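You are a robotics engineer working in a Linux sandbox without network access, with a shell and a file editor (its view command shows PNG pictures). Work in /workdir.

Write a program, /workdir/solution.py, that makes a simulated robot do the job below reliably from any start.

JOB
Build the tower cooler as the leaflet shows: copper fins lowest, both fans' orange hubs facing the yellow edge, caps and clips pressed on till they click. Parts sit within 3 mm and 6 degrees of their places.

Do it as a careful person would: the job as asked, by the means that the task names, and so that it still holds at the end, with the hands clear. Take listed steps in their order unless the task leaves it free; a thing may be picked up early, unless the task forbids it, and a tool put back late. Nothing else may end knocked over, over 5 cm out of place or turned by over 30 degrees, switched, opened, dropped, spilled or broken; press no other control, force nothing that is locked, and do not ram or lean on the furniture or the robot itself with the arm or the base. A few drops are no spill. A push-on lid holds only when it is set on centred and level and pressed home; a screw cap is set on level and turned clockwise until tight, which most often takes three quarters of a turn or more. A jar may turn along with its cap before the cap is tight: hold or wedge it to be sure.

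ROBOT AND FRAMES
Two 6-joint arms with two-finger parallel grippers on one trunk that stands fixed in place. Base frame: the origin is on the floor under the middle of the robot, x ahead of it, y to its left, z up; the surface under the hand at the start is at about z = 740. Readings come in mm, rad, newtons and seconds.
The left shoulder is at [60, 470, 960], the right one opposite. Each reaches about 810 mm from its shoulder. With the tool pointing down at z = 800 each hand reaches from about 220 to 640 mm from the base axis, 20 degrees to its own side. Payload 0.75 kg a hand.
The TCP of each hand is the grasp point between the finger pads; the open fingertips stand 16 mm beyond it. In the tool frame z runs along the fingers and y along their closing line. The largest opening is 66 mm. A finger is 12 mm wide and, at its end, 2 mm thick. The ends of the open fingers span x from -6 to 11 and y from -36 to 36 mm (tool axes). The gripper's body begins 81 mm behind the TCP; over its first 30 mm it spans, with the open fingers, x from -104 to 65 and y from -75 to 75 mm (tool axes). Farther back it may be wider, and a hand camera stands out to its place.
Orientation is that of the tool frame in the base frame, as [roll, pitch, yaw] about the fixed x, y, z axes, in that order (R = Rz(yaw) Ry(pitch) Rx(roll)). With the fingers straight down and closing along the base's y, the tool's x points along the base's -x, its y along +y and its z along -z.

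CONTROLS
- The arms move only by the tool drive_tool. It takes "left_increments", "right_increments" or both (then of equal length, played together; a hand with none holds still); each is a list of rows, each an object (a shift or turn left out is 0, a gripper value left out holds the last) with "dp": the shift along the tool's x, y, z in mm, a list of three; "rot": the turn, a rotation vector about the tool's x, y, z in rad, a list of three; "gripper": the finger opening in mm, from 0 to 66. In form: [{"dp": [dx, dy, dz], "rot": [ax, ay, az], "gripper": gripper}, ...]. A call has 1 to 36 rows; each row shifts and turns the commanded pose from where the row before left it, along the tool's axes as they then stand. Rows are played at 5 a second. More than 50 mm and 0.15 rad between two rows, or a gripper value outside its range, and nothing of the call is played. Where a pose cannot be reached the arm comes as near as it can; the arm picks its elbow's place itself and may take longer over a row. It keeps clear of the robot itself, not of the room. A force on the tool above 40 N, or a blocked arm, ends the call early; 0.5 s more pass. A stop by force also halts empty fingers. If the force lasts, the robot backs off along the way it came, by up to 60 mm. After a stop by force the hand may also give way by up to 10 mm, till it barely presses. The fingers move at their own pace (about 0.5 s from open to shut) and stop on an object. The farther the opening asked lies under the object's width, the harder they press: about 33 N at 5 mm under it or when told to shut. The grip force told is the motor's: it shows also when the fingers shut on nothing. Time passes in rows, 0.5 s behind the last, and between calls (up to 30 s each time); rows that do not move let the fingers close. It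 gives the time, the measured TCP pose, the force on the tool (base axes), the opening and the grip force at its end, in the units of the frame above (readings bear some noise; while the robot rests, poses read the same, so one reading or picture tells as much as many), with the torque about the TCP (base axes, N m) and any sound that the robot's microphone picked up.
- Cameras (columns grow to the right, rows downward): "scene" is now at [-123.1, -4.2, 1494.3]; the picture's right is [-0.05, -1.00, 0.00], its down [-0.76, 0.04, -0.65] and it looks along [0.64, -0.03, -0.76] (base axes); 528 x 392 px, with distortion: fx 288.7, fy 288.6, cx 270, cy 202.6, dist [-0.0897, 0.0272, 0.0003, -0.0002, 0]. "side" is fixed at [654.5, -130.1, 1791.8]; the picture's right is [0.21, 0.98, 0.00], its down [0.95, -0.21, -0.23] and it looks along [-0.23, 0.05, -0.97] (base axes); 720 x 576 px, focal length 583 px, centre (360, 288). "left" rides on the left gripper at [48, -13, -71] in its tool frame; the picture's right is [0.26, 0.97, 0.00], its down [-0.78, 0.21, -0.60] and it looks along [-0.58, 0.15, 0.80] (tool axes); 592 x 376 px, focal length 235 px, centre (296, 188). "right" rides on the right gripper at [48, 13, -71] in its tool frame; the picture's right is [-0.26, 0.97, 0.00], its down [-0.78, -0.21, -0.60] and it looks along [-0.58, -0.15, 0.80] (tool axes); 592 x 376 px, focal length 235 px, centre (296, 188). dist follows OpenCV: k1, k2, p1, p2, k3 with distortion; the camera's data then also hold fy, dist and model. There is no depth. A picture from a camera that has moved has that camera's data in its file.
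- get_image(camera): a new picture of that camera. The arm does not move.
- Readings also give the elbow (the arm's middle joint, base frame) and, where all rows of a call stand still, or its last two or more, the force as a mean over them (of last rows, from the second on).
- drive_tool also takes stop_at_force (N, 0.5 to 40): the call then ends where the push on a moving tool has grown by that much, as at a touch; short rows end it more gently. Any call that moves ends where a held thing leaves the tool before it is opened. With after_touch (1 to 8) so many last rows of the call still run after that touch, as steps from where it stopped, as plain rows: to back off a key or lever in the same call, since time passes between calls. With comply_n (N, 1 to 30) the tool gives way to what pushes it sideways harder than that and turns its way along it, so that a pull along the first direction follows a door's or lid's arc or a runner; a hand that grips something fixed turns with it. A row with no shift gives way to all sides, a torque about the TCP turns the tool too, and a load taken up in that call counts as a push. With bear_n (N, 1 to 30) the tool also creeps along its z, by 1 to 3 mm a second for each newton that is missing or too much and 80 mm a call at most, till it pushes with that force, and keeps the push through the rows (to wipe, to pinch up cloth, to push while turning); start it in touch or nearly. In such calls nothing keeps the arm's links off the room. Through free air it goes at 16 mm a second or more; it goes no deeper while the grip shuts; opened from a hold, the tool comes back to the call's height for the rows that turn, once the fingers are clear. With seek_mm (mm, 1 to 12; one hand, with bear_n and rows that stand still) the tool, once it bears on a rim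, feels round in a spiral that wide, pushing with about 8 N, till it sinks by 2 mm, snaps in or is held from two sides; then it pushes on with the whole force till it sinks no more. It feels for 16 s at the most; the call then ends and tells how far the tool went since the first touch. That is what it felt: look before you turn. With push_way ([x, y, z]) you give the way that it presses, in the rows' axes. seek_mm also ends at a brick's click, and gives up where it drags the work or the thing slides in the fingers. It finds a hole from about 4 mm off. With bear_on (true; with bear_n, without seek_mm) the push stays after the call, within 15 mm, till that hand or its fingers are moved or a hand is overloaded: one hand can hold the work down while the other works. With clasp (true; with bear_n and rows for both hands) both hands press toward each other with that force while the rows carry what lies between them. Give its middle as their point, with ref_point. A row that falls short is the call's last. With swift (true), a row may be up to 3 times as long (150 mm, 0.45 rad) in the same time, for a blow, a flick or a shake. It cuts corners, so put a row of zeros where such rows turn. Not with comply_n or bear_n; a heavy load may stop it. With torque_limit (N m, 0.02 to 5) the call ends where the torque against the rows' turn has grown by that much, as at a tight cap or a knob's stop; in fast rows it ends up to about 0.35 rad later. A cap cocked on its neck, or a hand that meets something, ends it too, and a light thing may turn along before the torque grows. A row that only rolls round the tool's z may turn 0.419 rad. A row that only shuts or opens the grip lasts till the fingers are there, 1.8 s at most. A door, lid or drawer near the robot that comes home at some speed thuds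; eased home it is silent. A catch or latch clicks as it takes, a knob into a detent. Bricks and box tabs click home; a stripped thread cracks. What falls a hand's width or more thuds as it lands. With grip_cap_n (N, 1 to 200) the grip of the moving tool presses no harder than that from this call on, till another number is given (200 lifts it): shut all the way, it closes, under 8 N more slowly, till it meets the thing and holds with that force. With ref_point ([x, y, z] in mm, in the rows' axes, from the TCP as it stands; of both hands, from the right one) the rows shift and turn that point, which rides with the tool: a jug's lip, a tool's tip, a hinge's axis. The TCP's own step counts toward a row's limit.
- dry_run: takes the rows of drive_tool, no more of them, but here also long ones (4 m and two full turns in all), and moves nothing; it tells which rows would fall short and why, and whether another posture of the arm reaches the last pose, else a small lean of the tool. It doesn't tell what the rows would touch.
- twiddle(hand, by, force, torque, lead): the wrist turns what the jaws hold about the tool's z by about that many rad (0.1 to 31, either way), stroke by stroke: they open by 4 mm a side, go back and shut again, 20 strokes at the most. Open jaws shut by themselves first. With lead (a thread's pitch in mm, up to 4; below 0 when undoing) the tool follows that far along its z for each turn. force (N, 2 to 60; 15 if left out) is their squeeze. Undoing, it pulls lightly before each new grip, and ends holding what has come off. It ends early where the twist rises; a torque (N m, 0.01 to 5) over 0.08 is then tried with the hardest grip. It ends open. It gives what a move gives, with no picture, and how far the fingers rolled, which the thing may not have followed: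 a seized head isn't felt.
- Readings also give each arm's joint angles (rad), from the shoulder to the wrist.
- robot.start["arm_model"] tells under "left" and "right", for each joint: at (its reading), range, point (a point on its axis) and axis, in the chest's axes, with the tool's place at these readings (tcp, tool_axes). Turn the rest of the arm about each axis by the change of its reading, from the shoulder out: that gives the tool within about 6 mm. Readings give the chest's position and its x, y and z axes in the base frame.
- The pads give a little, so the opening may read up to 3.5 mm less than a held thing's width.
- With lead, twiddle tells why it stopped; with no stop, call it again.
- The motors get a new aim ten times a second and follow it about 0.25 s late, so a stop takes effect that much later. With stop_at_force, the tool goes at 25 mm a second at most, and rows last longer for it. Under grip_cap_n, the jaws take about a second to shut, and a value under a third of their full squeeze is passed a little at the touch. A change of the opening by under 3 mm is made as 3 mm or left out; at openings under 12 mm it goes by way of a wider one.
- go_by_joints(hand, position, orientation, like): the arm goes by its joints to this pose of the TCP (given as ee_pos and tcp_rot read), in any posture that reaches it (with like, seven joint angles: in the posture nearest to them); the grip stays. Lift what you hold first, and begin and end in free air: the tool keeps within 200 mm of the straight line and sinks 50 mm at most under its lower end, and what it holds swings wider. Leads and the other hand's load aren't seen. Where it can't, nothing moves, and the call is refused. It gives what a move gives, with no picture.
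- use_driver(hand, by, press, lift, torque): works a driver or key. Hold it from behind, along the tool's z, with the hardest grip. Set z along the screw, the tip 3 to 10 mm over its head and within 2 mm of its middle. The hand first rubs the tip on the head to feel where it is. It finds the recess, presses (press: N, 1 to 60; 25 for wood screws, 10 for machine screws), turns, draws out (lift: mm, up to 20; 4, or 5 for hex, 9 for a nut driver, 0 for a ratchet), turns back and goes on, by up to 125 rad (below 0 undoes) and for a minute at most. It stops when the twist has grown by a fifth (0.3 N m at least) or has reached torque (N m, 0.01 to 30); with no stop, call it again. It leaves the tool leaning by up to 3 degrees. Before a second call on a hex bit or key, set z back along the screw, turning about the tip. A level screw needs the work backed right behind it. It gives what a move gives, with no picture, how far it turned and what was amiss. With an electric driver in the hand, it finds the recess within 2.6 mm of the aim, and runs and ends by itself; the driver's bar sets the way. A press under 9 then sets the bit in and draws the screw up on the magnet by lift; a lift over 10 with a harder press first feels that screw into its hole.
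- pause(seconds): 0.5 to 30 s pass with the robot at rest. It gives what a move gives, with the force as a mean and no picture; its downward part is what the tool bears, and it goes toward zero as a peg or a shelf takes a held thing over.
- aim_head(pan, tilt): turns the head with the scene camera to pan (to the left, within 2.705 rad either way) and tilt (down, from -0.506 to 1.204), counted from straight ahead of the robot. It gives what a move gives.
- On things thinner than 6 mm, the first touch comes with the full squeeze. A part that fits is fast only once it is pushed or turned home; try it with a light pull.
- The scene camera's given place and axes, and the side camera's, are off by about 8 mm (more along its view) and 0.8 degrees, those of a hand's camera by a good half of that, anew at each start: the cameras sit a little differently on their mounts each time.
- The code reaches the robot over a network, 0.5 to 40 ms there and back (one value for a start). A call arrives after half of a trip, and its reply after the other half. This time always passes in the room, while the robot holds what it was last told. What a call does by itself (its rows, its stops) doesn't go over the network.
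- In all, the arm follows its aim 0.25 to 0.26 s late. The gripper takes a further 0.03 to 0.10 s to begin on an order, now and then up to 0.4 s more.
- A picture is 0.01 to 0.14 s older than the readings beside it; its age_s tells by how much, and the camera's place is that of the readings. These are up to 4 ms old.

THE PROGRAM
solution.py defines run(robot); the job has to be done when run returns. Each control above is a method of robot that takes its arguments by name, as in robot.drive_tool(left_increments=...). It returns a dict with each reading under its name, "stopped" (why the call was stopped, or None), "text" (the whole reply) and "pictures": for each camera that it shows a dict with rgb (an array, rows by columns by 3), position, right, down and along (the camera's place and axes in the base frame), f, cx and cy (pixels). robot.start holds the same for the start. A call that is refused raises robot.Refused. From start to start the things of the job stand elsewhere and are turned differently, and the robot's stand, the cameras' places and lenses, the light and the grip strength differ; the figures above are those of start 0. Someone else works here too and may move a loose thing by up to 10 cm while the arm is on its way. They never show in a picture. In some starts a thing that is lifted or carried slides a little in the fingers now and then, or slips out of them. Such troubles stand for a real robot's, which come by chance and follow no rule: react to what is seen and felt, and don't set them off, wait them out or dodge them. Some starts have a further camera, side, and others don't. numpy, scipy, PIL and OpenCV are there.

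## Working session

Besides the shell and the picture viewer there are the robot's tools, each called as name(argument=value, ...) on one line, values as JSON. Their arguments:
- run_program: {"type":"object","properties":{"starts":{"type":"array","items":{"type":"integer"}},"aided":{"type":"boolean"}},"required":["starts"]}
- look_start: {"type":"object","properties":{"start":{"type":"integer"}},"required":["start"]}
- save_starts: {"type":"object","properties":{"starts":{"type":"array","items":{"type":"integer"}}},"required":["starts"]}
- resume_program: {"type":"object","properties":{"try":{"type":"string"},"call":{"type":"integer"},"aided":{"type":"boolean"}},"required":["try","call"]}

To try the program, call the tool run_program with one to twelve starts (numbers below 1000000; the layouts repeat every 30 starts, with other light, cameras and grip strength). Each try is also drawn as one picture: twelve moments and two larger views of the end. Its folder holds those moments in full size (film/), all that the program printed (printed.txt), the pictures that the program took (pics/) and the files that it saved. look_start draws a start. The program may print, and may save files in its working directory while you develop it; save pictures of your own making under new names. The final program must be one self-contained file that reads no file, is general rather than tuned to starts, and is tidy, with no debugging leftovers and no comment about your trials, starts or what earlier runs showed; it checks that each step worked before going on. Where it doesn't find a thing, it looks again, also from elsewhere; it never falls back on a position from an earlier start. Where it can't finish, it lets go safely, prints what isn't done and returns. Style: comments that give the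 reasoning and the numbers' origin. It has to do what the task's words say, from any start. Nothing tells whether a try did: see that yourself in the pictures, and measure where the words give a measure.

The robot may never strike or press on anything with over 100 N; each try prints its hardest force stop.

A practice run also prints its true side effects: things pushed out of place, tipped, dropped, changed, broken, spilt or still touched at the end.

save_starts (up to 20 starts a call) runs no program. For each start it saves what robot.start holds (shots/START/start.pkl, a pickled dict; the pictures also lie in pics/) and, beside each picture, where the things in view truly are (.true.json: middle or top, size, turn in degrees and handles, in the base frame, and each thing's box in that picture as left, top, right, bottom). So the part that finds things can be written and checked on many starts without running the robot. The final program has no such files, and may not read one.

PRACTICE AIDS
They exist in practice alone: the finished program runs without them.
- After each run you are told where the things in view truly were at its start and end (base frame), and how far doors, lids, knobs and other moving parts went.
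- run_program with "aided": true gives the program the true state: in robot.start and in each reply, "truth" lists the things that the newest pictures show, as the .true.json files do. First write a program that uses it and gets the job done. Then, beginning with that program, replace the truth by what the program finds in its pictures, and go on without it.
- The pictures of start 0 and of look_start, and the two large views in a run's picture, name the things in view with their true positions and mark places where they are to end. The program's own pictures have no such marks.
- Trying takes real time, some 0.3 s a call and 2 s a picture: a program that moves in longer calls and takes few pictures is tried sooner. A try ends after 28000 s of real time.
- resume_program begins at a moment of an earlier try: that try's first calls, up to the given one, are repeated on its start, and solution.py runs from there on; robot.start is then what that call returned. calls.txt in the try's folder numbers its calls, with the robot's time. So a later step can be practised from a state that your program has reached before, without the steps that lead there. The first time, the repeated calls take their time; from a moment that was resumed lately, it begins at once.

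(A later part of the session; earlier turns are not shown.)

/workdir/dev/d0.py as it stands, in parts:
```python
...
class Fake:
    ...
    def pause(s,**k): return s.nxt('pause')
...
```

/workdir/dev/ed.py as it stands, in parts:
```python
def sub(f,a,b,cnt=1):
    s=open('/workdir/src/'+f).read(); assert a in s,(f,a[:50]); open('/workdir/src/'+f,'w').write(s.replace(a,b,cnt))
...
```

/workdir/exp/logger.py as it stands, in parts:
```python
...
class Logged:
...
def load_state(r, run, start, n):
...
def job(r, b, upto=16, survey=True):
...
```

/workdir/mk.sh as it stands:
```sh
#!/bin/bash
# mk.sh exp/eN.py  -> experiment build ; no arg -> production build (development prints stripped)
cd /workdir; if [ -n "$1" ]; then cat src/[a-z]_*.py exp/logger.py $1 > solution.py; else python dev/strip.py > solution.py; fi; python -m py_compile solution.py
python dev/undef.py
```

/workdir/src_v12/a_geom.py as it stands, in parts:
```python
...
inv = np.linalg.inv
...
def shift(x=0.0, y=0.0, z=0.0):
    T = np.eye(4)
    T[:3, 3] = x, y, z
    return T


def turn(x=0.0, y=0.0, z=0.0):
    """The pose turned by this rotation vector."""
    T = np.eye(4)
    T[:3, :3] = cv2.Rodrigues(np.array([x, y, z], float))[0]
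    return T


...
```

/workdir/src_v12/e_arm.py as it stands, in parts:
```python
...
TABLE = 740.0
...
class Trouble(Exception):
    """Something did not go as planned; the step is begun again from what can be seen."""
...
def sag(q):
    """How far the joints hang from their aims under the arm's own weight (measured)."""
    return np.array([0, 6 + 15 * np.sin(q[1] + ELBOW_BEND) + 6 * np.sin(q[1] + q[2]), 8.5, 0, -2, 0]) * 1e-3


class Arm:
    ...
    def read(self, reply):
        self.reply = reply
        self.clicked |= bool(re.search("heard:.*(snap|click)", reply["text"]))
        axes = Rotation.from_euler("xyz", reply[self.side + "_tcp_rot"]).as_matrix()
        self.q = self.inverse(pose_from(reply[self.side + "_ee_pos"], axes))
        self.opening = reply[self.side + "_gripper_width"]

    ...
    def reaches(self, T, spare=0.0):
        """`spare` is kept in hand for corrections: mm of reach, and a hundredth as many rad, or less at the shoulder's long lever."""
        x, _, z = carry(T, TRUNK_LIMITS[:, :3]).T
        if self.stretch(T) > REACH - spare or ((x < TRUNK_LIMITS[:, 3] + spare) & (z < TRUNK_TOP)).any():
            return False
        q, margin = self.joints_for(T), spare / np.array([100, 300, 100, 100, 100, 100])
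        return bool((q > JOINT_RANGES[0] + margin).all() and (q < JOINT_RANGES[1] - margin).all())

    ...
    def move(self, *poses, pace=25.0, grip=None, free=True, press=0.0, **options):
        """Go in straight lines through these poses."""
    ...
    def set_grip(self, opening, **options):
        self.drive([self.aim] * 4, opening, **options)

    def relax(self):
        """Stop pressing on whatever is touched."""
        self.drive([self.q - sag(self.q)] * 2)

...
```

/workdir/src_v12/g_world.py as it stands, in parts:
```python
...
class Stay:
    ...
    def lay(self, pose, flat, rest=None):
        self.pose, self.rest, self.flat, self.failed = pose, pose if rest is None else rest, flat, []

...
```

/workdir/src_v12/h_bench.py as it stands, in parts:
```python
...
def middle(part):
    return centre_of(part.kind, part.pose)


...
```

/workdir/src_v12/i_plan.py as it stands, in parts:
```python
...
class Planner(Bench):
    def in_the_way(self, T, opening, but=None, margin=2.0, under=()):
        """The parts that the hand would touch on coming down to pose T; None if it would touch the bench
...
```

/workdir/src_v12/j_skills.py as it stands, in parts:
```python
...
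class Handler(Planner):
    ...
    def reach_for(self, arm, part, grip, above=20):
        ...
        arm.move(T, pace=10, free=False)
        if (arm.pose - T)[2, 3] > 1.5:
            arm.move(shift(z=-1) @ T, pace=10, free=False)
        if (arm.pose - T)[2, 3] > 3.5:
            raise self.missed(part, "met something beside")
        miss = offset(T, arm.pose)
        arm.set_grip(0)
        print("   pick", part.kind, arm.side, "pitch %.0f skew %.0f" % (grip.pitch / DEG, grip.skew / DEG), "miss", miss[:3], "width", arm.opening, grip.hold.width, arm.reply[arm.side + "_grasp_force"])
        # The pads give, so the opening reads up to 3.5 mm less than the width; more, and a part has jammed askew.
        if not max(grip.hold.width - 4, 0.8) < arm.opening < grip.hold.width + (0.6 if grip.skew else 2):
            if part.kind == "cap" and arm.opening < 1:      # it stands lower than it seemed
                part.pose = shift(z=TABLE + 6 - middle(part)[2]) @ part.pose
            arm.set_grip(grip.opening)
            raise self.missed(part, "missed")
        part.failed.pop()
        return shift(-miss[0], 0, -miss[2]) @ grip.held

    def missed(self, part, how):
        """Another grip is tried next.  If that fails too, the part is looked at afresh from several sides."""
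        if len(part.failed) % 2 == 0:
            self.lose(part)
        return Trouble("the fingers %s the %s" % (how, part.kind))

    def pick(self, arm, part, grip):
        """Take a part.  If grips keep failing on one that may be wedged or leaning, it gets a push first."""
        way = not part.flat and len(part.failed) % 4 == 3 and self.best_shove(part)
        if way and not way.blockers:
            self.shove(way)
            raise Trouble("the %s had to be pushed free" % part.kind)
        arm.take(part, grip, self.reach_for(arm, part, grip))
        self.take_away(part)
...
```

run_program(starts=[91,92,93,94,95,96,97,98,99,100,101,102], aided=true)

```text
start 91: the program ran to its end; ended at 1159 s after 764 calls; force stops 0; side effects: none; picture: runs/066_start91/film.png
truly, at the start (base frame, mm): cooler core middle [597.0, -41.0, 796.0], turned 175.0 degrees; fan cradle middle [335.0, -31.0, 751.0], turned 8.0 degrees; copper fin pack middle [442.0, 138.0, 759.0], turned -76.0 degrees; copper fin pack middle [489.0, 261.0, 759.0], turned -76.0 degrees; aluminium fin pack middle [343.0, 225.0, 759.0], turned -76.0 degrees; aluminium fin pack middle [515.0, 156.0, 759.0], turned -76.0 degrees; aluminium fin pack middle [369.0, 120.0, 759.0], turned -76.0 degrees; aluminium fin pack middle [416.0, 243.0, 759.0], turned -76.0 degrees; top cover middle [463.0, 16.0, 744.0], turned 15.0 degrees; cooler fan middle [469.0, -147.0, 780.0], turned -164.0 degrees; cooler fan middle [338.0, -442.0, 780.0], turned -17.0 degrees; pipe cap middle [590.0, -176.0, 746.0], turned -111.0 degrees; pipe cap middle [558.0, -265.0, 746.0], turned 145.0 degrees; pipe cap middle [497.0, -221.0, 746.0], turned -50.0 degrees; pipe cap middle [660.0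, -212.0, 746.0], turned 79.0 degrees; fan clip middle [313.0, -286.0, 754.0], turned 38.0 degrees
truly, at the end (base frame, mm): cooler core middle [344.0, -15.0, 796.0], turned -174.0 degrees; fan cradle middle [343.0, -15.0, 779.0], turned 6.0 degrees; copper fin pack middle [344.0, -15.0, 788.0], turned 6.0 degrees; copper fin pack middle [343.0, -15.0, 797.0], turned 6.0 degrees; aluminium fin pack middle [344.0, -15.0, 814.0], turned 6.0 degrees; aluminium fin pack middle [344.0, -15.0, 822.0], turned 6.0 degrees; aluminium fin pack middle [344.0, -15.0, 805.0], turned 6.0 degrees; aluminium fin pack middle [343.0, -15.0, 830.0], turned 6.0 degrees; top cover middle [343.0, -15.0, 839.0], turned 6.0 degrees; cooler fan middle [339.0, 19.0, 817.0], turned -174.0 degrees; cooler fan middle [347.0, -50.0, 817.0], turned -175.0 degrees; pipe cap middle [362.0, -25.0, 850.0], turned -94.0 degrees; pipe cap middle [326.0, -4.0, 850.0], turned -168.0 degrees; pipe cap middle [360.0, -1.0, 850.0], turned -18.0 degrees; pipe cap middle [328.0, -28.0, 850.0], turned 126.0 degrees; fan clip middle [310.0, -18.0, 856.0], turned -174.0 degrees
764 built 16 cpu 122

start 92: the program ran to its end; ended at 1137 s after 732 calls; force stops 0; side effects: none; picture: runs/066_start92/film.png
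truly, at the start (base frame, mm): cooler core middle [501.0, 58.0, 796.0], turned 112.0 degrees; fan cradle middle [476.0, -90.0, 751.0], turned -92.0 degrees; copper fin pack middle [491.0, 247.0, 759.0], turned -83.0 degrees; copper fin pack middle [552.0, 363.0, 759.0], turned -83.0 degrees; aluminium fin pack middle [403.0, 345.0, 759.0], turned -83.0 degrees; aluminium fin pack middle [565.0, 256.0, 759.0], turned -83.0 degrees; aluminium fin pack middle [416.0, 238.0, 759.0], turned -83.0 degrees; aluminium fin pack middle [478.0, 354.0, 759.0], turned -83.0 degrees; top cover middle [671.0, -102.0, 744.0], turned 107.0 degrees; cooler fan middle [551.0, -282.0, 780.0], turned 92.0 degrees; cooler fan middle [327.0, -76.0, 780.0], turned 156.0 degrees; pipe cap middle [279.0, 77.0, 746.0], turned -112.0 degrees; pipe cap middle [335.0, -256.0, 746.0], turned 106.0 degrees; pipe cap middle [345.0, -206.0, 746.0], turned 73.0 degrees; pipe cap middle [614.0, -88.0, 746.0], turned 170.0 degrees; fan clip middle [681.0, -242.0, 746.0], turned -162.0 degrees
truly, at the end (base frame, mm): cooler core middle [351.0, -20.0, 796.0], turned 173.0 degrees; fan cradle middle [351.0, -21.0, 779.0], turned -6.0 degrees; copper fin pack middle [351.0, -21.0, 788.0], turned -6.0 degrees; copper fin pack middle [351.0, -21.0, 797.0], turned -7.0 degrees; aluminium fin pack middle [351.0, -21.0, 822.0], turned -7.0 degrees; aluminium fin pack middle [351.0, -21.0, 814.0], turned -7.0 degrees; aluminium fin pack middle [351.0, -21.0, 805.0], turned -7.0 degrees; aluminium fin pack middle [351.0, -21.0, 830.0], turned -7.0 degrees; top cover middle [351.0, -21.0, 839.0], turned -7.0 degrees; cooler fan middle [347.0, -55.0, 817.0], turned 173.0 degrees; cooler fan middle [354.0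, 14.0, 817.0], turned 173.0 degrees; pipe cap middle [336.0, -6.0, 850.0], turned -72.0 degrees; pipe cap middle [367.0, -34.0, 850.0], turned 81.0 degrees; pipe cap middle [369.0, -10.0, 850.0], turned 78.0 degrees; pipe cap middle [333.0, -30.0, 850.0], turned 168.0 degrees; fan clip middle [317.0, -16.0, 856.0], turned -6.0 degrees
91 Once more, as the clip is not where it was.
732 built 16 cpu 132

start 93: the program ran to its end; ended at 1092 s after 706 calls; force stops 0; side effects: none; picture: runs/066_start93/film.png
truly, at the start (base frame, mm): cooler core middle [586.0, 35.0, 796.0], turned 95.0 degrees; fan cradle middle [440.0, -36.0, 751.0], turned 67.0 degrees; copper fin pack middle [464.0, 210.0, 759.0], turned -81.0 degrees; copper fin pack middle [522.0, 328.0, 759.0], turned -81.0 degrees; aluminium fin pack middle [374.0, 305.0, 759.0], turned -81.0 degrees; aluminium fin pack middle [538.0, 221.0, 759.0], turned -81.0 degrees; aluminium fin pack middle [390.0, 198.0, 759.0], turned -81.0 degrees; aluminium fin pack middle [448.0, 316.0, 759.0], turned -81.0 degrees; top cover middle [577.0, -125.0, 744.0], turned -114.0 degrees; cooler fan middle [347.0, -157.0, 780.0], turned -87.0 degrees; cooler fan middle [570.0, -364.0, 780.0], turned -15.0 degrees; pipe cap middle [514.0, -148.0, 746.0], turned -174.0 degrees; pipe cap middle [640.0, -230.0, 746.0], turned 138.0 degrees; pipe cap middle [564.0, -120.0, 754.0], turned 49.0 degrees; pipe cap middle [643.0, -275.0, 746.0], turned 112.0 degrees; fan clip middle [559.0, -263.0, 746.0], turned -12.0 degrees
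truly, at the end (base frame, mm): cooler core middle [350.0, -15.0, 796.0], turned 120.0 degrees; fan cradle middle [350.0, -15.0, 779.0], turned 120.0 degrees; copper fin pack middle [351.0, -15.0, 788.0], turned -60.0 degrees; copper fin pack middle [351.0, -15.0, 797.0], turned -60.0 degrees; aluminium fin pack middle [350.0, -14.0, 814.0], turned -60.0 degrees; aluminium fin pack middle [351.0, -15.0, 822.0], turned -59.0 degrees; aluminium fin pack middle [351.0, -15.0, 805.0], turned -60.0 degrees; aluminium fin pack middle [350.0, -14.0, 830.0], turned -60.0 degrees; top cover middle [350.0, -14.0, 839.0], turned -60.0 degrees; cooler fan middle [319.0, -33.0, 817.0], turned 120.0 degrees; cooler fan middle [381.0, 3.0, 817.0], turned 120.0 degrees; pipe cap middle [352.0, 6.0, 850.0], turned -143.0 degrees; pipe cap middle [331.0, -6.0, 850.0], turned 168.0 degrees; pipe cap middle [369.0, -23.0, 850.0], turned 79.0 degrees; pipe cap middle [348.0, -35.0, 850.0], turned 159.0 degrees; fan clip middle [367.0, -44.0, 856.0], turned -60.0 degrees
72 Once more, as the core is not where it was.
706 built 16 cpu 124

start 94: the program ran to its end; ended at 1044 s after 706 calls; force stops 0; side effects: none; picture: runs/066_start94/film.png
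truly, at the start (base frame, mm): cooler core middle [495.0, 22.0, 796.0], turned -87.0 degrees; fan cradle middle [338.0, -137.0, 751.0], turned -112.0 degrees; copper fin pack middle [390.0, 202.0, 759.0], turned -119.0 degrees; copper fin pack middle [507.0, 261.0, 759.0], turned -119.0 degrees; aluminium fin pack middle [376.0, 333.0, 759.0], turned -119.0 degrees; aluminium fin pack middle [456.0, 166.0, 759.0], turned -119.0 degrees; aluminium fin pack middle [324.0, 238.0, 759.0], turned -119.0 degrees; aluminium fin pack middle [442.0, 297.0, 759.0], turned -119.0 degrees; top cover middle [504.0, -113.0, 744.0], turned -67.0 degrees; cooler fan middle [649.0, -337.0, 780.0], turned -100.0 degrees; cooler fan middle [593.0, -251.0, 780.0], turned -174.0 degrees; pipe cap middle [652.0, -176.0, 746.0], turned 163.0 degrees; pipe cap middle [524.0, -331.0, 746.0], turned 13.0 degrees; pipe cap middle [589.0, -162.0, 746.0], turned -89.0 degrees; pipe cap middle [379.0, -7.0, 746.0], turned -31.0 degrees; fan clip middle [467.0, -199.0, 746.0], turned -93.0 degrees
truly, at the end (base frame, mm): cooler core middle [332.0, -2.0, 796.0], turned -85.0 degrees; fan cradle middle [332.0, -2.0, 779.0], turned -85.0 degrees; copper fin pack middle [332.0, -2.0, 788.0], turned -85.0 degrees; copper fin pack middle [332.0, -2.0, 797.0], turned 95.0 degrees; aluminium fin pack middle [332.0, -2.0, 822.0], turned 94.0 degrees; aluminium fin pack middle [332.0, -2.0, 814.0], turned -85.0 degrees; aluminium fin pack middle [332.0, -2.0, 805.0], turned -85.0 degrees; aluminium fin pack middle [332.0, -2.0, 830.0], turned 95.0 degrees; top cover middle [332.0, -1.0, 839.0], turned -85.0 degrees; cooler fan middle [367.0, 0.0, 817.0], turned -85.0 degrees; cooler fan middle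 [297.0, -5.0, 817.0], turned -85.0 degrees; pipe cap middle [345.0, -18.0, 850.0], turned -159.0 degrees; pipe cap middle [318.0, 14.0, 850.0], turned 64.0 degrees; pipe cap middle [342.0, 16.0, 850.0], turned -67.0 degrees; pipe cap middle [321.0, -20.0, 850.0], turned -40.0 degrees; fan clip middle [329.0, 32.0, 856.0], turned -85.0 degrees
706 built 16 cpu 111

start 95: the program ran to its end; ended at 1022 s after 697 calls; force stops 0; side effects: none; picture: runs/066_start95/film.png
truly, at the start (base frame, mm): cooler core middle [383.0, 86.0, 796.0], turned -90.0 degrees; fan cradle middle [318.0, -66.0, 751.0], turned -95.0 degrees; copper fin pack middle [508.0, 258.0, 759.0], turned -84.0 degrees; copper fin pack middle [571.0, 373.0, 759.0], turned -84.0 degrees; aluminium fin pack middle [422.0, 358.0, 759.0], turned -84.0 degrees; aluminium fin pack middle [582.0, 266.0, 759.0], turned -84.0 degrees; aluminium fin pack middle [433.0, 251.0, 759.0], turned -84.0 degrees; aluminium fin pack middle [497.0, 366.0, 759.0], turned -84.0 degrees; top cover middle [272.0, -222.0, 744.0], turned -113.0 degrees; cooler fan middle [522.0, -267.0, 780.0], turned -87.0 degrees; cooler fan middle [536.0, -180.0, 780.0], turned 165.0 degrees; pipe cap middle [603.0, -40.0, 746.0], turned -95.0 degrees; pipe cap middle [438.0, -17.0, 746.0], turned -9.0 degrees; pipe cap middle [561.0, 53.0, 746.0], turned 78.0 degrees; pipe cap middle [437.0, -49.0, 746.0], turned -7.0 degrees; fan clip middle [298.0, -185.0, 752.0], turned 68.0 degrees
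truly, at the end (base frame, mm): cooler core middle [326.0, 16.0, 796.0], turned -94.0 degrees; fan cradle middle [325.0, 16.0, 779.0], turned -94.0 degrees; copper fin pack middle [325.0, 16.0, 788.0], turned -94.0 degrees; copper fin pack middle [325.0, 16.0, 797.0], turned -94.0 degrees; aluminium fin pack middle [325.0, 16.0, 822.0], turned -94.0 degrees; aluminium fin pack middle [325.0, 16.0, 814.0], turned -94.0 degrees; aluminium fin pack middle [325.0, 16.0, 805.0], turned -94.0 degrees; aluminium fin pack middle [325.0, 16.0, 830.0], turned -94.0 degrees; top cover middle [325.0, 16.0, 839.0], turned -94.0 degrees; cooler fan middle [360.0, 13.0, 817.0], turned -94.0 degrees; cooler fan middle [290.0, 18.0, 817.0], turned -94.0 degrees; pipe cap middle [336.0, -2.0, 850.0], turned -86.0 degrees; pipe cap middle [312.0, 0.0, 850.0], turned 2.0 degrees; pipe cap middle [339.0, 32.0, 850.0], turned 74.0 degrees; pipe cap middle [315.0, 34.0, 850.0], turned 5.0 degrees; fan clip middle [328.0, 50.0, 856.0], turned -94.0 degrees
78 Once more, as the right arm stopped in row 7 (right hand): the held thing left the tool.
222 Once more, as the left arm stopped in row 7 (left hand): the held thing left the tool.
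646 Once more, as the right arm cannot reach a pose.
697 built 16 cpu 118

start 96: the program ran to its end; ended at 1041 s after 678 calls; force stops 0; side effects: none; picture: runs/066_start96/film.png
truly, at the start (base frame, mm): cooler core middle [439.0, 14.0, 796.0], turned 80.0 degrees; fan cradle middle [419.0, -142.0, 751.0], turned -96.0 degrees; copper fin pack middle [545.0, 190.0, 759.0], turned -73.0 degrees; copper fin pack middle [585.0, 315.0, 759.0], turned -73.0 degrees; aluminium fin pack middle [441.0, 271.0, 759.0], turned -73.0 degrees; aluminium fin pack middle [616.0, 212.0, 759.0], turned -73.0 degrees; aluminium fin pack middle [473.0, 168.0, 759.0], turned -73.0 degrees; aluminium fin pack middle [513.0, 293.0, 759.0], turned -73.0 degrees; top cover middle [594.0, 48.0, 744.0], turned -30.0 degrees; cooler fan middle [554.0, -203.0, 780.0], turned -101.0 degrees; cooler fan middle [650.0, -189.0, 780.0], turned 124.0 degrees; pipe cap middle [302.0, -39.0, 746.0], turned -46.0 degrees; pipe cap middle [634.0, -103.0, 746.0], turned 31.0 degrees; pipe cap middle [341.0, 51.0, 746.0], turned -31.0 degrees; pipe cap middle [697.0, -268.0, 746.0], turned 132.0 degrees; fan clip middle [349.0, -356.0, 746.0], turned 70.0 degrees
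truly, at the end (base frame, mm): cooler core middle [342.0, 2.0, 796.0], turned 80.0 degrees; fan cradle middle [342.0, 2.0, 779.0], turned -99.0 degrees; copper fin pack middle [343.0, 2.0, 788.0], turned -100.0 degrees; copper fin pack middle [343.0, 2.0, 797.0], turned -100.0 degrees; aluminium fin pack middle [343.0, 2.0, 814.0], turned -100.0 degrees; aluminium fin pack middle [342.0, 2.0, 830.0], turned -100.0 degrees; aluminium fin pack middle [343.0, 2.0, 805.0], turned -99.0 degrees; aluminium fin pack middle [342.0, 2.0, 822.0], turned -100.0 degrees; top cover middle [342.0, 2.0, 839.0], turned -100.0 degrees; cooler fan middle [377.0, -3.0, 817.0], turned 81.0 degrees; cooler fan middle [307.0, 8.0, 817.0], turned 81.0 degrees; pipe cap middle [351.0, -17.0, 850.0], turned -83.0 degrees; pipe cap middle [333.0, 21.0, 850.0], turned -9.0 degrees; pipe cap middle [357.0, 17.0, 850.0], turned -69.0 degrees; pipe cap middle [328.0, -13.0, 850.0], turned -178.0 degrees; fan clip middle [348.0, 35.0, 856.0], turned -99.0 degrees
678 built 16 cpu 114

start 97: the program ran to its end; ended at 1471 s after 977 calls; force stops 0; side effects: none; picture: runs/066_start97/film.png
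truly, at the start (base frame, mm): cooler core middle [494.0, -109.0, 796.0], turned -91.0 degrees; fan cradle middle [314.0, 47.0, 751.0], turned 180.0 degrees; copper fin pack middle [527.0, 93.0, 759.0], turned -76.0 degrees; copper fin pack middle [574.0, 216.0, 759.0], turned -76.0 degrees; aluminium fin pack middle [428.0, 180.0, 759.0], turned -76.0 degrees; aluminium fin pack middle [600.0, 111.0, 759.0], turned -76.0 degrees; aluminium fin pack middle [455.0, 75.0, 759.0], turned -76.0 degrees; aluminium fin pack middle [501.0, 198.0, 759.0], turned -76.0 degrees; top cover middle [657.0, -224.0, 744.0], turned 43.0 degrees; cooler fan middle [731.0, -374.0, 780.0], turned 166.0 degrees; cooler fan middle [645.0, -412.0, 780.0], turned -85.0 degrees; pipe cap middle [373.0, -137.0, 746.0], turned 79.0 degrees; pipe cap middle [490.0, -202.0, 746.0], turned -6.0 degrees; pipe cap middle [581.0, -322.0, 746.0], turned -14.0 degrees; pipe cap middle [422.0, -297.0, 754.0], turned -78.0 degrees; fan clip middle [648.0, -95.0, 746.0], turned -152.0 degrees
truly, at the end (base frame, mm): cooler core middle [347.0, -10.0, 796.0], turned -79.0 degrees; fan cradle middle [347.0, -10.0, 779.0], turned -78.0 degrees; copper fin pack middle [347.0, -10.0, 797.0], turned -79.0 degrees; copper fin pack middle [347.0, -10.0, 788.0], turned -79.0 degrees; aluminium fin pack middle [347.0, -10.0, 814.0], turned -79.0 degrees; aluminium fin pack middle [347.0, -10.0, 830.0], turned -79.0 degrees; aluminium fin pack middle [347.0, -10.0, 805.0], turned -79.0 degrees; aluminium fin pack middle [347.0, -10.0, 822.0], turned -79.0 degrees; top cover middle [347.0, -10.0, 839.0], turned 101.0 degrees; cooler fan middle [382.0, -3.0, 817.0], turned -79.0 degrees; cooler fan middle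 [313.0, -17.0, 817.0], turned -79.0 degrees; pipe cap middle [355.0, 9.0, 850.0], turned 43.0 degrees; pipe cap middle [339.0, -29.0, 850.0], turned 20.0 degrees; pipe cap middle [332.0, 4.0, 850.0], turned 27.0 degrees; pipe cap middle [362.0, -25.0, 850.0], turned -52.0 degrees; fan clip middle [354.0, -44.0, 856.0], turned 101.0 degrees
203 Once more, as the core is not where it was.
223 Once more, as the fingers met something beside the core.
703 Once more, as the fingers missed the fan.
713 Once more, as the fingers missed the fan.
733 Once more, as the fingers missed the fan.
743 Once more, as the fingers missed the fan.
759 Once more, as the fingers missed the fan.
769 Once more, as the fingers missed the fan.
977 built 16 cpu 154

start 98: the program ran to its end; ended at 1436 s after 932 calls; force stops 0; side effects: none; picture: runs/066_start98/film.png
truly, at the start (base frame, mm): cooler core middle [499.0, -94.0, 796.0], turned -165.0 degrees; fan cradle middle [407.0, -229.0, 751.0], turned -94.0 degrees; copper fin pack middle [448.0, 112.0, 759.0], turned -68.0 degrees; copper fin pack middle [478.0, 240.0, 759.0], turned -68.0 degrees; aluminium fin pack middle [339.0, 184.0, 759.0], turned -68.0 degrees; aluminium fin pack middle [518.0, 140.0, 759.0], turned -68.0 degrees; aluminium fin pack middle [379.0, 84.0, 759.0], turned -68.0 degrees; aluminium fin pack middle [408.0, 212.0, 759.0], turned -68.0 degrees; top cover middle [261.0, -344.0, 744.0], turned -7.0 degrees; cooler fan middle [522.0, -231.0, 780.0], turned 152.0 degrees; cooler fan middle [531.0, -347.0, 780.0], turned -67.0 degrees; pipe cap middle [453.0, -480.0, 746.0], turned -171.0 degrees; pipe cap middle [645.0, -362.0, 746.0], turned 119.0 degrees; pipe cap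 middle [360.0, -74.0, 746.0], turned -41.0 degrees; pipe cap middle [570.0, -415.0, 746.0], turned 88.0 degrees; fan clip middle [381.0, -302.0, 750.0], turned 90.0 degrees
truly, at the end (base frame, mm): cooler core middle [317.0, -34.0, 796.0], turned -121.0 degrees; fan cradle middle [317.0, -34.0, 779.0], turned -120.0 degrees; copper fin pack middle [317.0, -34.0, 788.0], turned -120.0 degrees; copper fin pack middle [317.0, -34.0, 797.0], turned -120.0 degrees; aluminium fin pack middle [317.0, -34.0, 814.0], turned -120.0 degrees; aluminium fin pack middle [317.0, -34.0, 830.0], turned -120.0 degrees; aluminium fin pack middle [317.0, -34.0, 805.0], turned -120.0 degrees; aluminium fin pack middle [316.0, -34.0, 822.0], turned -120.0 degrees; top cover middle [316.0, -34.0, 839.0], turned 60.0 degrees; cooler fan middle [286.0, -16.0, 817.0], turned -120.0 degrees; cooler fan middle [347.0, -52.0, 817.0], turned -120.0 degrees; pipe cap middle [315.0, -13.0, 850.0], turned -110.0 degrees; pipe cap middle [318.0, -55.0, 850.0], turned 165.0 degrees; pipe cap middle [298.0, -43.0, 850.0], turned -9.0 degrees; pipe cap middle [336.0, -26.0, 850.0], turned 162.0 degrees; fan clip middle [299.0, -63.0, 856.0], turned -121.0 degrees
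104 Once more, as the fingers met something beside the core.
125 Once more, as the core is not where it was.
193 Once more, as the right arm stopped in row 11 (right hand): the held thing left the tool.
292 Once more, as the fingers met something beside the core.
932 built 16 cpu 179

start 99: the program ran to its end; ended at 1138 s after 755 calls; force stops 0; side effects: none; picture: runs/066_start99/film.png
truly, at the start (base frame, mm): cooler core middle [500.0, -85.0, 796.0], turned -90.0 degrees; fan cradle middle [491.0, -239.0, 751.0], turned -80.0 degrees; copper fin pack middle [511.0, 111.0, 759.0], turned -88.0 degrees; copper fin pack middle [582.0, 221.0, 759.0], turned -88.0 degrees; aluminium fin pack middle [432.0, 216.0, 759.0], turned -88.0 degrees; aluminium fin pack middle [586.0, 113.0, 759.0], turned -88.0 degrees; aluminium fin pack middle [436.0, 108.0, 759.0], turned -88.0 degrees; aluminium fin pack middle [507.0, 219.0, 759.0], turned -88.0 degrees; top cover middle [624.0, -63.0, 744.0], turned 154.0 degrees; cooler fan middle [312.0, -463.0, 780.0], turned -164.0 degrees; cooler fan middle [650.0, -480.0, 780.0], turned 24.0 degrees; pipe cap middle [374.0, -245.0, 746.0], turned -12.0 degrees; pipe cap middle [629.0, -202.0, 746.0], turned -164.0 degrees; pipe cap middle [460.0, 13.0, 746.0], turned 133.0 degrees; pipe cap middle [300.0, -240.0, 746.0], turned -120.0 degrees; fan clip middle [536.0, -363.0, 746.0], turned -175.0 degrees
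truly, at the end (base frame, mm): cooler core middle [330.0, -1.0, 796.0], turned -93.0 degrees; fan cradle middle [331.0, -1.0, 779.0], turned -93.0 degrees; copper fin pack middle [331.0, -1.0, 788.0], turned -93.0 degrees; copper fin pack middle [330.0, -1.0, 797.0], turned -93.0 degrees; aluminium fin pack middle [330.0, -1.0, 814.0], turned -93.0 degrees; aluminium fin pack middle [330.0, -1.0, 830.0], turned -93.0 degrees; aluminium fin pack middle [330.0, -1.0, 805.0], turned -93.0 degrees; aluminium fin pack middle [330.0, -1.0, 822.0], turned -93.0 degrees; top cover middle [330.0, -1.0, 839.0], turned 87.0 degrees; cooler fan middle [295.0, 0.0, 817.0], turned -93.0 degrees; cooler fan middle [365.0, -4.0, 817.0], turned -93.0 degrees; pipe cap middle [317.0, -17.0, 850.0], turned 19.0 degrees; pipe cap middle [341.0, -18.0, 850.0], turned -135.0 degrees; pipe cap middle [343.0, 16.0, 850.0], turned 118.0 degrees; pipe cap middle [319.0, 17.0, 850.0], turned -103.0 degrees; fan clip middle [332.0, 33.0, 856.0], turned 87.0 degrees
99 Once more, as the core is not where it was.
755 built 16 cpu 119

start 100: the program ran to its end; ended at 1060 s after 718 calls; force stops 0; side effects: none; picture: runs/066_start100/film.png
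truly, at the start (base frame, mm): cooler core middle [519.0, -58.0, 796.0], turned -88.0 degrees; fan cradle middle [353.0, -226.0, 751.0], turned 174.0 degrees; copper fin pack middle [487.0, 116.0, 759.0], turned -80.0 degrees; copper fin pack middle [541.0, 236.0, 759.0], turned -80.0 degrees; aluminium fin pack middle [394.0, 209.0, 759.0], turned -80.0 degrees; aluminium fin pack middle [561.0, 130.0, 759.0], turned -80.0 degrees; aluminium fin pack middle [413.0, 103.0, 759.0], turned -80.0 degrees; aluminium fin pack middle [468.0, 222.0, 759.0], turned -80.0 degrees; top cover middle [395.0, -104.0, 744.0], turned 91.0 degrees; cooler fan middle [435.0, -242.0, 780.0], turned -96.0 degrees; cooler fan middle [631.0, -291.0, 780.0], turned -156.0 degrees; pipe cap middle [616.0, -184.0, 746.0], turned 84.0 degrees; pipe cap middle [320.0, -467.0, 746.0], turned -133.0 degrees; pipe cap middle [667.0, -451.0, 746.0], turned -18.0 degrees; pipe cap middle [659.0, -204.0, 746.0], turned 168.0 degrees; fan clip middle [314.0, -103.0, 746.0], turned 29.0 degrees
truly, at the end (base frame, mm): cooler core middle [349.0, -17.0, 796.0], turned -136.0 degrees; fan cradle middle [349.0, -18.0, 779.0], turned -136.0 degrees; copper fin pack middle [349.0, -17.0, 788.0], turned -136.0 degrees; copper fin pack middle [349.0, -17.0, 797.0], turned -136.0 degrees; aluminium fin pack middle [349.0, -17.0, 814.0], turned -136.0 degrees; aluminium fin pack middle [349.0, -17.0, 830.0], turned -136.0 degrees; aluminium fin pack middle [349.0, -17.0, 805.0], turned -136.0 degrees; aluminium fin pack middle [349.0, -17.0, 822.0], turned -136.0 degrees; top cover middle [349.0, -17.0, 839.0], turned 44.0 degrees; cooler fan middle [324.0, 8.0, 817.0], turned -136.0 degrees; cooler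 fan middle [373.0, -43.0, 817.0], turned -136.0 degrees; pipe cap middle [370.0, -14.0, 850.0], turned 111.0 degrees; pipe cap middle [353.0, 3.0, 850.0], turned -76.0 degrees; pipe cap middle [329.0, -21.0, 850.0], turned 39.0 degrees; pipe cap middle [346.0, -38.0, 850.0], turned -151.0 degrees; fan clip middle [374.0, 6.0, 856.0], turned -136.0 degrees
718 built 16 cpu 114

start 101: the program ran to its end; ended at 1147 s after 774 calls; force stops 0; side effects: none; picture: runs/066_start101/film.png
truly, at the start (base frame, mm): cooler core middle [449.0, 31.0, 796.0], turned -95.0 degrees; fan cradle middle [457.0, -115.0, 751.0], turned -111.0 degrees; copper fin pack middle [421.0, 203.0, 759.0], turned -109.0 degrees; copper fin pack middle [527.0, 280.0, 759.0], turned -109.0 degrees; aluminium fin pack middle [385.0, 329.0, 759.0], turned -109.0 degrees; aluminium fin pack middle [492.0, 178.0, 759.0], turned -109.0 degrees; aluminium fin pack middle [350.0, 227.0, 759.0], turned -109.0 degrees; aluminium fin pack middle [456.0, 305.0, 759.0], turned -109.0 degrees; top cover middle [597.0, -113.0, 744.0], turned -105.0 degrees; cooler fan middle [687.0, -329.0, 780.0], turned -150.0 degrees; cooler fan middle [629.0, 36.0, 780.0], turned -68.0 degrees; pipe cap middle [578.0, -5.0, 746.0], turned -7.0 degrees; pipe cap middle [601.0, -109.0, 754.0], turned -85.0 degrees; pipe cap middle [374.0, -227.0, 746.0], turned 174.0 degrees; pipe cap middle [296.0, -101.0, 746.0], turned -150.0 degrees; fan clip middle [382.0, -374.0, 746.0], turned 88.0 degrees
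truly, at the end (base frame, mm): cooler core middle [336.0, 8.0, 796.0], turned -90.0 degrees; fan cradle middle [336.0, 8.0, 779.0], turned -90.0 degrees; copper fin pack middle [337.0, 8.0, 788.0], turned -90.0 degrees; copper fin pack middle [336.0, 8.0, 797.0], turned -90.0 degrees; aluminium fin pack middle [336.0, 8.0, 822.0], turned -90.0 degrees; aluminium fin pack middle [336.0, 8.0, 814.0], turned -90.0 degrees; aluminium fin pack middle [336.0, 8.0, 805.0], turned -90.0 degrees; aluminium fin pack middle [336.0, 8.0, 830.0], turned -90.0 degrees; top cover middle [336.0, 8.0, 839.0], turned -90.0 degrees; cooler fan middle [302.0, 7.0, 817.0], turned -90.0 degrees; cooler fan middle [371.0, 7.0, 817.0], turned -90.0 degrees; pipe cap middle [348.0, -9.0, 850.0], turned -83.0 degrees; pipe cap middle [324.0, 25.0, 850.0], turned -51.0 degrees; pipe cap middle [324.0, -9.0, 850.0], turned -156.0 degrees; pipe cap middle [348.0, 25.0, 850.0], turned -144.0 degrees; fan clip middle [336.0, -26.0, 856.0], turned 90.0 degrees
774 built 16 cpu 128

start 102: the program ran to its end; ended at 1275 s after 851 calls; force stops 0; side effects: none; picture: runs/066_start102/film.png
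truly, at the start (base frame, mm): cooler core middle [512.0, 31.0, 796.0], turned -87.0 degrees; fan cradle middle [435.0, -129.0, 751.0], turned -152.0 degrees; copper fin pack middle [430.0, 188.0, 759.0], turned -102.0 degrees; copper fin pack middle [525.0, 279.0, 759.0], turned -102.0 degrees; aluminium fin pack middle [378.0, 309.0, 759.0], turned -102.0 degrees; aluminium fin pack middle [503.0, 173.0, 759.0], turned -102.0 degrees; aluminium fin pack middle [356.0, 203.0, 759.0], turned -102.0 degrees; aluminium fin pack middle [452.0, 294.0, 759.0], turned -102.0 degrees; top cover middle [593.0, -112.0, 744.0], turned 144.0 degrees; cooler fan middle [671.0, -270.0, 780.0], turned -99.0 degrees; cooler fan middle [612.0, -255.0, 780.0], turned -109.0 degrees; pipe cap middle [345.0, -85.0, 746.0], turned -128.0 degrees; pipe cap middle [310.0, -164.0, 746.0], turned 82.0 degrees; pipe cap middle [719.0, -320.0, 746.0], turned 22.0 degrees; pipe cap middle [338.0, -214.0, 746.0], turned 100.0 degrees; fan clip middle [628.0, -166.0, 746.0], turned 109.0 degrees
truly, at the end (base frame, mm): cooler core middle [346.0, 9.0, 796.0], turned -93.0 degrees; fan cradle middle [346.0, 9.0, 779.0], turned -92.0 degrees; copper fin pack middle [346.0, 9.0, 788.0], turned -92.0 degrees; copper fin pack middle [346.0, 9.0, 797.0], turned -92.0 degrees; aluminium fin pack middle [346.0, 9.0, 822.0], turned -92.0 degrees; aluminium fin pack middle [346.0, 9.0, 814.0], turned -92.0 degrees; aluminium fin pack middle [346.0, 9.0, 805.0], turned -92.0 degrees; aluminium fin pack middle [346.0, 9.0, 830.0], turned -92.0 degrees; top cover middle [346.0, 9.0, 839.0], turned -92.0 degrees; cooler fan middle [311.0, 11.0, 817.0], turned -92.0 degrees; cooler fan middle [382.0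, 8.0, 817.0], turned -93.0 degrees; pipe cap middle [359.0, 25.0, 850.0], turned -130.0 degrees; pipe cap middle [333.0, -8.0, 850.0], turned 95.0 degrees; pipe cap middle [357.0, -9.0, 850.0], turned 68.0 degrees; pipe cap middle [335.0, 26.0, 850.0], turned 109.0 degrees; fan clip middle [344.0, -25.0, 856.0], turned 88.0 degrees
230 Once more, as the core is not where it was.
851 built 16 cpu 142
```

```bash
cd /workdir; awk '$1>=690 && $1<=800' runs/066_start97/debug.txt | cut -c1-190 | head -60; echo; awk '$1>=625 && $1<=665' runs/066_start95/debug.txt | cut -c1-190 | head -30
```

```text
 690    stir 6.0 -> 2.8 [ 0.62 -0.41] [5.9, 6.2, 0.4] False
 691    push 6 [ 0.8  -0.29 -0.57] [2.5, 4.7, 6.5] 10.8 False
 692    heard: snap
 692    push 9 [ 0.99 -0.08 -1.35] [5.1, 6.5, 11.4] 10.8 True
 694   STEP 12 fan
 696    measure fan 0.8 359 [-1.29 -0.44 -0.86  0.01  0.61  0.08] [1.   0.78]
 698    measure fan 0.78 330 [-0.04 -0.01  0.01 -0.21 -0.23 -0.17] [1.   0.78]
 702    pick fan right pitch -10 skew 12 miss [0.98 1.9  2.41] width 26.5 25 22.3
 703 Once more, as the fingers missed the fan.
 706    measure fan 0.77 359 [ 0.51  0.8   1.22  0.23 -0.43  1.99] [0.95 0.69]
 708    measure fan 0.74 347 [ 0.1  -0.14  0.03 -0.14  0.05  0.08] [0.95 0.62]
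 712    pick fan right pitch 15 skew -12 miss [-0.52  0.74  1.78] width 27.2 25 21.5
 713 Once more, as the fingers missed the fan.
 720    examine fan [ 646.44 -409.75  778.94] 0 [[(0.83, True), (0.83, False), (0.82, False)], [(0.91, False)], [(0.84, False), (0.85, True)]] -0.86
 724    examine fan [ 646.25 -409.73  779.12] 0 [[(0.83, True), (0.83, False), (0.82, False)], [(0.91, False)], [(0.84, False), (0.85, True)], [(0.8, False)], [(0.71, True)]] -1.37
 726    measure fan 0.84 226 [ 1.47  0.25  1.72 -0.57  0.18 -0.06] [1.   0.68]
 728    measure fan 0.81 282 [-0.15  0.03 -1.82  0.24  0.09 -0.09] [0.91 0.56]
 732    pick fan right pitch -10 skew -12 miss [-0.63  0.15 -0.1 ] width 27.3 25 21.8
 733 Once more, as the fingers missed the fan.
 736    measure fan 0.76 351 [-1.28 -0.17  0.33  0.32 -0.39 -0.3 ] [0.91 0.67]
 738    measure fan 0.72 357 [ 0.39 -0.39  0.19 -0.16 -0.03  0.05] [0.86 0.61]
 742    pick fan right pitch 15 skew -12 miss [0.33 0.84 1.13] width 26.6 25 22.3
 743 Once more, as the fingers missed the fan.
 750    examine fan [ 646.91 -410.31  780.5 ] 0 [[(0.82, True), (0.82, False), (0.84, False)], [(0.73, False), (0.85, True)], [(0.84, True), (0.84, False)]] -0.89
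 752    measure fan 0.83 267 [ 1.25 -0.25  2.32 -0.86  0.26  0.02] [1.   0.62]
 754    measure fan 0.79 282 [ 0.04  0.59 -2.27  0.56  0.04 -0.04] [0.91 0.61]
 758    pick fan right pitch -10 skew -12 miss [-0.43 -0.45  1.2 ] width 26.5 25 21.6
 759 Once more, as the fingers missed the fan.
 762    measure fan 0.78 359 [-1.02 -1.37 -0.1   0.25 -0.35 -4.26] [0.91 0.58]
 764    measure fan 0.73 345 [ 0.14  0.32 -0.28 -0.09 -0.1   0.04] [0.95 0.62]
 768    pick fan right pitch 15 skew -12 miss [ 0.45  0.46 -0.59] width 27.1 25 22.2
 769 Once more, as the fingers missed the fan.
 776    examine fan [ 646.68 -410.67  779.31] 0 [[(0.82, True), (0.82, False), (0.8, False)], [(0.93, True)], [(0.83, True), (0.8, False)]] -0.87
 778    measure fan 0.8 282 [ 1.14  0.71 -0.14 -0.03  0.04  0.13] [1.   0.61]
 780    measure fan 0.85 282 [ 0.3  -0.82  0.11 -0.68  0.06  0.03] [0.91 0.64]
 784    pick fan right pitch -20 skew 0 miss [-1.46 -2.58  4.55] width 24.8 25 22.0
 786    load fan 0.75 180 [-0.56  1.8   0.1   1.53  0.03 -0.34]
 788    load fan 0.68 178 [-0.43 -0.42  0.23 -0.28  0.34  0.01]
 788    measure core 0.63 504 [ 0.85  1.31 -1.12  0.31  0.22  0.33] [0.   0.   0.58]
 792    hover h 6 miss [-0.28  0.37  5.75]
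 793    sinks to 55.7: 55.4 [18.83 -1.03 -0.02 -0.14  0.12] True
 800    hover h 2 miss [-1.15 -1.53  0.47]

 625    load clip 0.77 73 [ 0.26 -0.51  0.09 -0.   -0.44  0.22]
 625    measure core 0.82 470 [-0.6   0.03 -0.55 -0.06  0.14 -0.11] [0.   0.07 0.67]
 631    hover h 3 miss [0.08 0.15 3.84]
 632    sinks to 5.0: 6.4 [ 0.18 -0.01  0.02  0.06 -0.16] False
 633    stir 6.4 -> 2.8 [0.04 0.62] [1.1, -0.6, 1.1] False
 634    push 6 [0.11 0.42 0.68] [2.4, -3.3, 4.4] 9.0 False
 635    push 9 [0.21 0.53 0.37] [2.3, -1.9, 14.4] 9.0 False
 636    push 12 [0.21 0.53 0.37] [1.1, -1.2, 14.1] 9.0 False
 637    heard: snap
 637    push 14 [ 0.4   0.62 -0.62] [1.7, -3.0, 17.1] 9.0 True
 639   STEP 15 clip
 642    measure clip 0.9 203 [ 0.17 -0.31 -0.4  -0.02  0.19 -0.78] [0.95 0.89]
 644    measure clip 0.87 164 [-0.35 -0.14 -0.66  0.07  2.34 -0.75] [0.85 0.72]
 646 Once more, as the right arm cannot reach a pose.
 649    measure clip 0.85 256 [-2.25 -0.46  0.45  1.07 -1.78  1.16] [0.95 0.94]
 651    measure clip 0.73 238 [-0.48 -0.57 -0.3   0.15 -0.35 -0.27] [0.9  0.89]
 655    pick clip right pitch 15 skew 0 miss [0.18 0.16 0.01] width 9.0 9.3 24.1
 657    load clip 0.75 110 [-0.53 -0.39 -0.23  0.1  -0.46  0.52]
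 657    meeting right [430.  80. 950.] 59.99999999999999 45.0
 659    load clip 0.72 111 [-0.2   0.34  0.17  0.33  0.51  0.22]
 661    sees 0.81 200 [ 1.14  2.77  0.98 -0.1  -1.31  2.04]
 663    sees 0.8 171 [ 0.27  0.32  0.14  0.03 -0.97  0.04]
```

```bash
cd /workdir && grep -h "pick " runs/0[3-6]*/debug.txt | awk '{k=$3; for(i=1;i<=NF;i++){if($i=="skew")s=$(i+1); if($i=="width"){w=$(i+1);h=$(i+2);f=$(i+3)}; if($i=="pitch")p=$(i+1)}; if(s!=0 && s!="-0") printf "%s skew %s pitch %s dw %.1f f %s\n",k,s,p,w-h,f}' | sort | awk '{key=$1" "$3; a[key]=a[key]" "$7"("$5")"} END{for(k in a) print k":"a[k]}' | sort | cut -c1-420
```

```text
aluminium -12: -1.2(22)
aluminium -24: -1.3(29)
aluminium 12: -0.9(29)
clip -12: -0.4(-20) -0.3(0) -0.3(0)
clip -24: -0.2(35) -0.3(35) -0.3(35)
clip 12: -0.1(15)
copper -12: -1.1(22)
copper -34: -0.9(15)
cover -12: -0.2(22) -0.6(22) -0.6(22) -0.6(22) -0.8(22) -0.9(22) -1.1(22) -1.2(22) -1.3(22) -1.1(45)
cover 12: -0.5(22) -0.7(22) -0.8(22) -0.9(22) -0.9(22) -0.9(22) -1.0(22) -1.2(22) -1.2(22) -1.2(22) -1.2(22) -1.2(22) -1.2(22) -1.2(22) -1.3(22) -1.1(29) -0.9(35) -1.1(35) -1.3(35)
cover 24: -0.9(22) -1.2(22) -1.2(45) -1.2(45) -1.2(45) -1.3(45)
cover 34: -1.2(40)
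cradle -12: -1.0(40) -1.2(40) -1.2(45)
cradle 12: -1.1(50) -1.2(50) -1.2(50) 0.3(8)
fan -12: 1.5(-10) 2.3(-10) -0.5(0) 0.7(0) 1.4(0) 2.0(0) -0.4(15) -0.9(15) -1.0(15) 1.6(15) 2.1(15) 2.2(15) -0.8(22) -0.9(29) -0.9(29)
fan 12: -0.6(-10) 0.0(-10) 1.5(-10) 1.6(-10) -0.9(8) 0.3(8)
fan 24: -0.2(35) -0.2(35) -0.5(35) -0.6(35) -0.8(35) -0.2(40) -0.3(40) -0.6(40) -0.8(40) 0.0(40)
fan 34: 5.8(-20) 6.9(22) 7.2(22) 7.3(22) 7.5(22) 7.9(22)
fan 46: -25.0(-20)
```

```bash
cd /workdir && cat > /tmp/e.py <<'E'
exec(open('/workdir/dev/ed.py').read())
sub('j_skills.py','''        # The pads give, so the opening reads up to 3.5 mm less than the width; more, and a part has jammed askew.
        if not max(grip.hold.width - 4, 0.8) < arm.opening < grip.hold.width + (0.6 if grip.skew else 2):
            if part.kind == "cap" and arm.opening < 1:      # it stands lower than it seemed
                part.pose = shift(z=TABLE + 6 - middle(part)[2]) @ part.pose
            arm.set_grip(grip.opening)
            raise self.missed(part, "missed")
        part.failed.pop()
        return shift(-miss[0], 0, -miss[2]) @ grip.held
''','''        # The pads give, so the opening reads up to 3.5 mm less than the width; more, and a part has jammed askew.
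        if not max(grip.hold.width - 4, 0.8) < arm.opening < grip.hold.width + (0.6 if grip.skew else 2):
            if part.kind == "cap" and arm.opening < 1:      # it stands lower than it seemed
                part.pose = shift(z=TABLE + 6 - middle(part)[2]) @ part.pose
            twisted = grip.skew and part.flat and arm.opening > grip.hold.width and self.twist(arm, part, grip)
            arm.set_grip(grip.opening)
            raise Trouble("the %s had to be turned" % part.kind) if twisted else self.missed(part, "missed")
        part.failed.pop()
        return shift(-miss[0], 0, -miss[2]) @ grip.held

    def twist(self, arm, part, grip):
        """Turn a part that has jammed askew as far as the fingers were to turn it, so that the next
        grip can be square; whether there was room for that."""
        frame = part.pose @ grip.hold.frame
        spin = frame @ turn(z=grip.skew) @ inv(frame)
        room = arm.reaches(spin @ arm.pose) and self.in_the_way(spin @ arm.pose, grip.opening, part) == []
        if room:
            arm.move(spin @ arm.pose, pace=8, free=False)
            arm.relax()
            part.lay(spin @ part.pose, True, part.rest)
        return room
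''')
E
python /tmp/e.py; cat > exp/e94.py <<'E'
def run(robot):
    r = Logged(robot); b = load_state(r, 66, 97, 694); r.n = 694
    for a in b.arms:
        a.read(r.pause(seconds=0.5)); a.aim = a.q - sag(a.q); a.grip = a.opening
    job(r, b, upto=14, survey=False)
E
./mk.sh exp/e94.py; grep -l "skew -\?34" runs/0[3-6]*/debug.txt | xargs grep -c "pick fan.*skew -\?34"
```

```text
runs/041_start9/debug.txt:0
runs/043_start16/debug.txt:1
runs/044_start16/debug.txt:1
runs/045_start16/debug.txt:2
runs/046_start16/debug.txt:1
runs/047_start16/debug.txt:1
runs/049_start28/debug.txt:0
```

resume_program(try="066_start97", call=694, aided=true)

```text
start 97: the program ran to its end; ended at 1245 s after 151 calls; force stops 0; side effects: none; picture: runs/067_start97/film.png
truly, at the start (base frame, mm): cooler core middle [494.0, -109.0, 796.0], turned -91.0 degrees; fan cradle middle [314.0, 47.0, 751.0], turned 180.0 degrees; copper fin pack middle [527.0, 93.0, 759.0], turned -76.0 degrees; copper fin pack middle [574.0, 216.0, 759.0], turned -76.0 degrees; aluminium fin pack middle [428.0, 180.0, 759.0], turned -76.0 degrees; aluminium fin pack middle [600.0, 111.0, 759.0], turned -76.0 degrees; aluminium fin pack middle [455.0, 75.0, 759.0], turned -76.0 degrees; aluminium fin pack middle [501.0, 198.0, 759.0], turned -76.0 degrees; top cover middle [657.0, -224.0, 744.0], turned 43.0 degrees; cooler fan middle [731.0, -374.0, 780.0], turned 166.0 degrees; cooler fan middle [645.0, -412.0, 780.0], turned -85.0 degrees; pipe cap middle [373.0, -137.0, 746.0], turned 79.0 degrees; pipe cap middle [490.0, -202.0, 746.0], turned -6.0 degrees; pipe cap middle [581.0, -322.0, 746.0], turned -14.0 degrees; pipe cap middle [422.0, -297.0, 754.0], turned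 -78.0 degrees; fan clip middle [648.0, -95.0, 746.0], turned -152.0 degrees
truly, at the end (base frame, mm): cooler core middle [347.0, -10.0, 796.0], turned -79.0 degrees; fan cradle middle [347.0, -11.0, 779.0], turned -79.0 degrees; copper fin pack middle [347.0, -11.0, 797.0], turned -79.0 degrees; copper fin pack middle [347.0, -11.0, 788.0], turned -79.0 degrees; aluminium fin pack middle [347.0, -11.0, 814.0], turned -79.0 degrees; aluminium fin pack middle [347.0, -10.0, 830.0], turned -79.0 degrees; aluminium fin pack middle [347.0, -11.0, 805.0], turned -79.0 degrees; aluminium fin pack middle [347.0, -11.0, 822.0], turned -79.0 degrees; top cover middle [347.0, -10.0, 839.0], turned 101.0 degrees; cooler fan middle [381.0, -4.0, 817.0], turned -78.0 degrees; cooler fan middle [312.0, -18.0, 817.0], turned -79.0 degrees; pipe cap middle [355.0, 9.0, 850.0], turned 43.0 degrees; pipe cap middle [339.0, -29.0, 850.0], turned 20.0 degrees; pipe cap middle [332.0, 4.0, 850.0], turned 27.0 degrees; pipe cap middle [362.0, -25.0, 850.0], turned -52.0 degrees; fan clip middle [648.0, -95.0, 746.0], turned -152.0 degrees
707 Once more, as the fan had to be turned.
719 Once more, as the fan had to be turned.
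785 Once more, as the right arm stopped in row 7 (right hand): the held thing left the tool.
845 built 14 cpu 15
```

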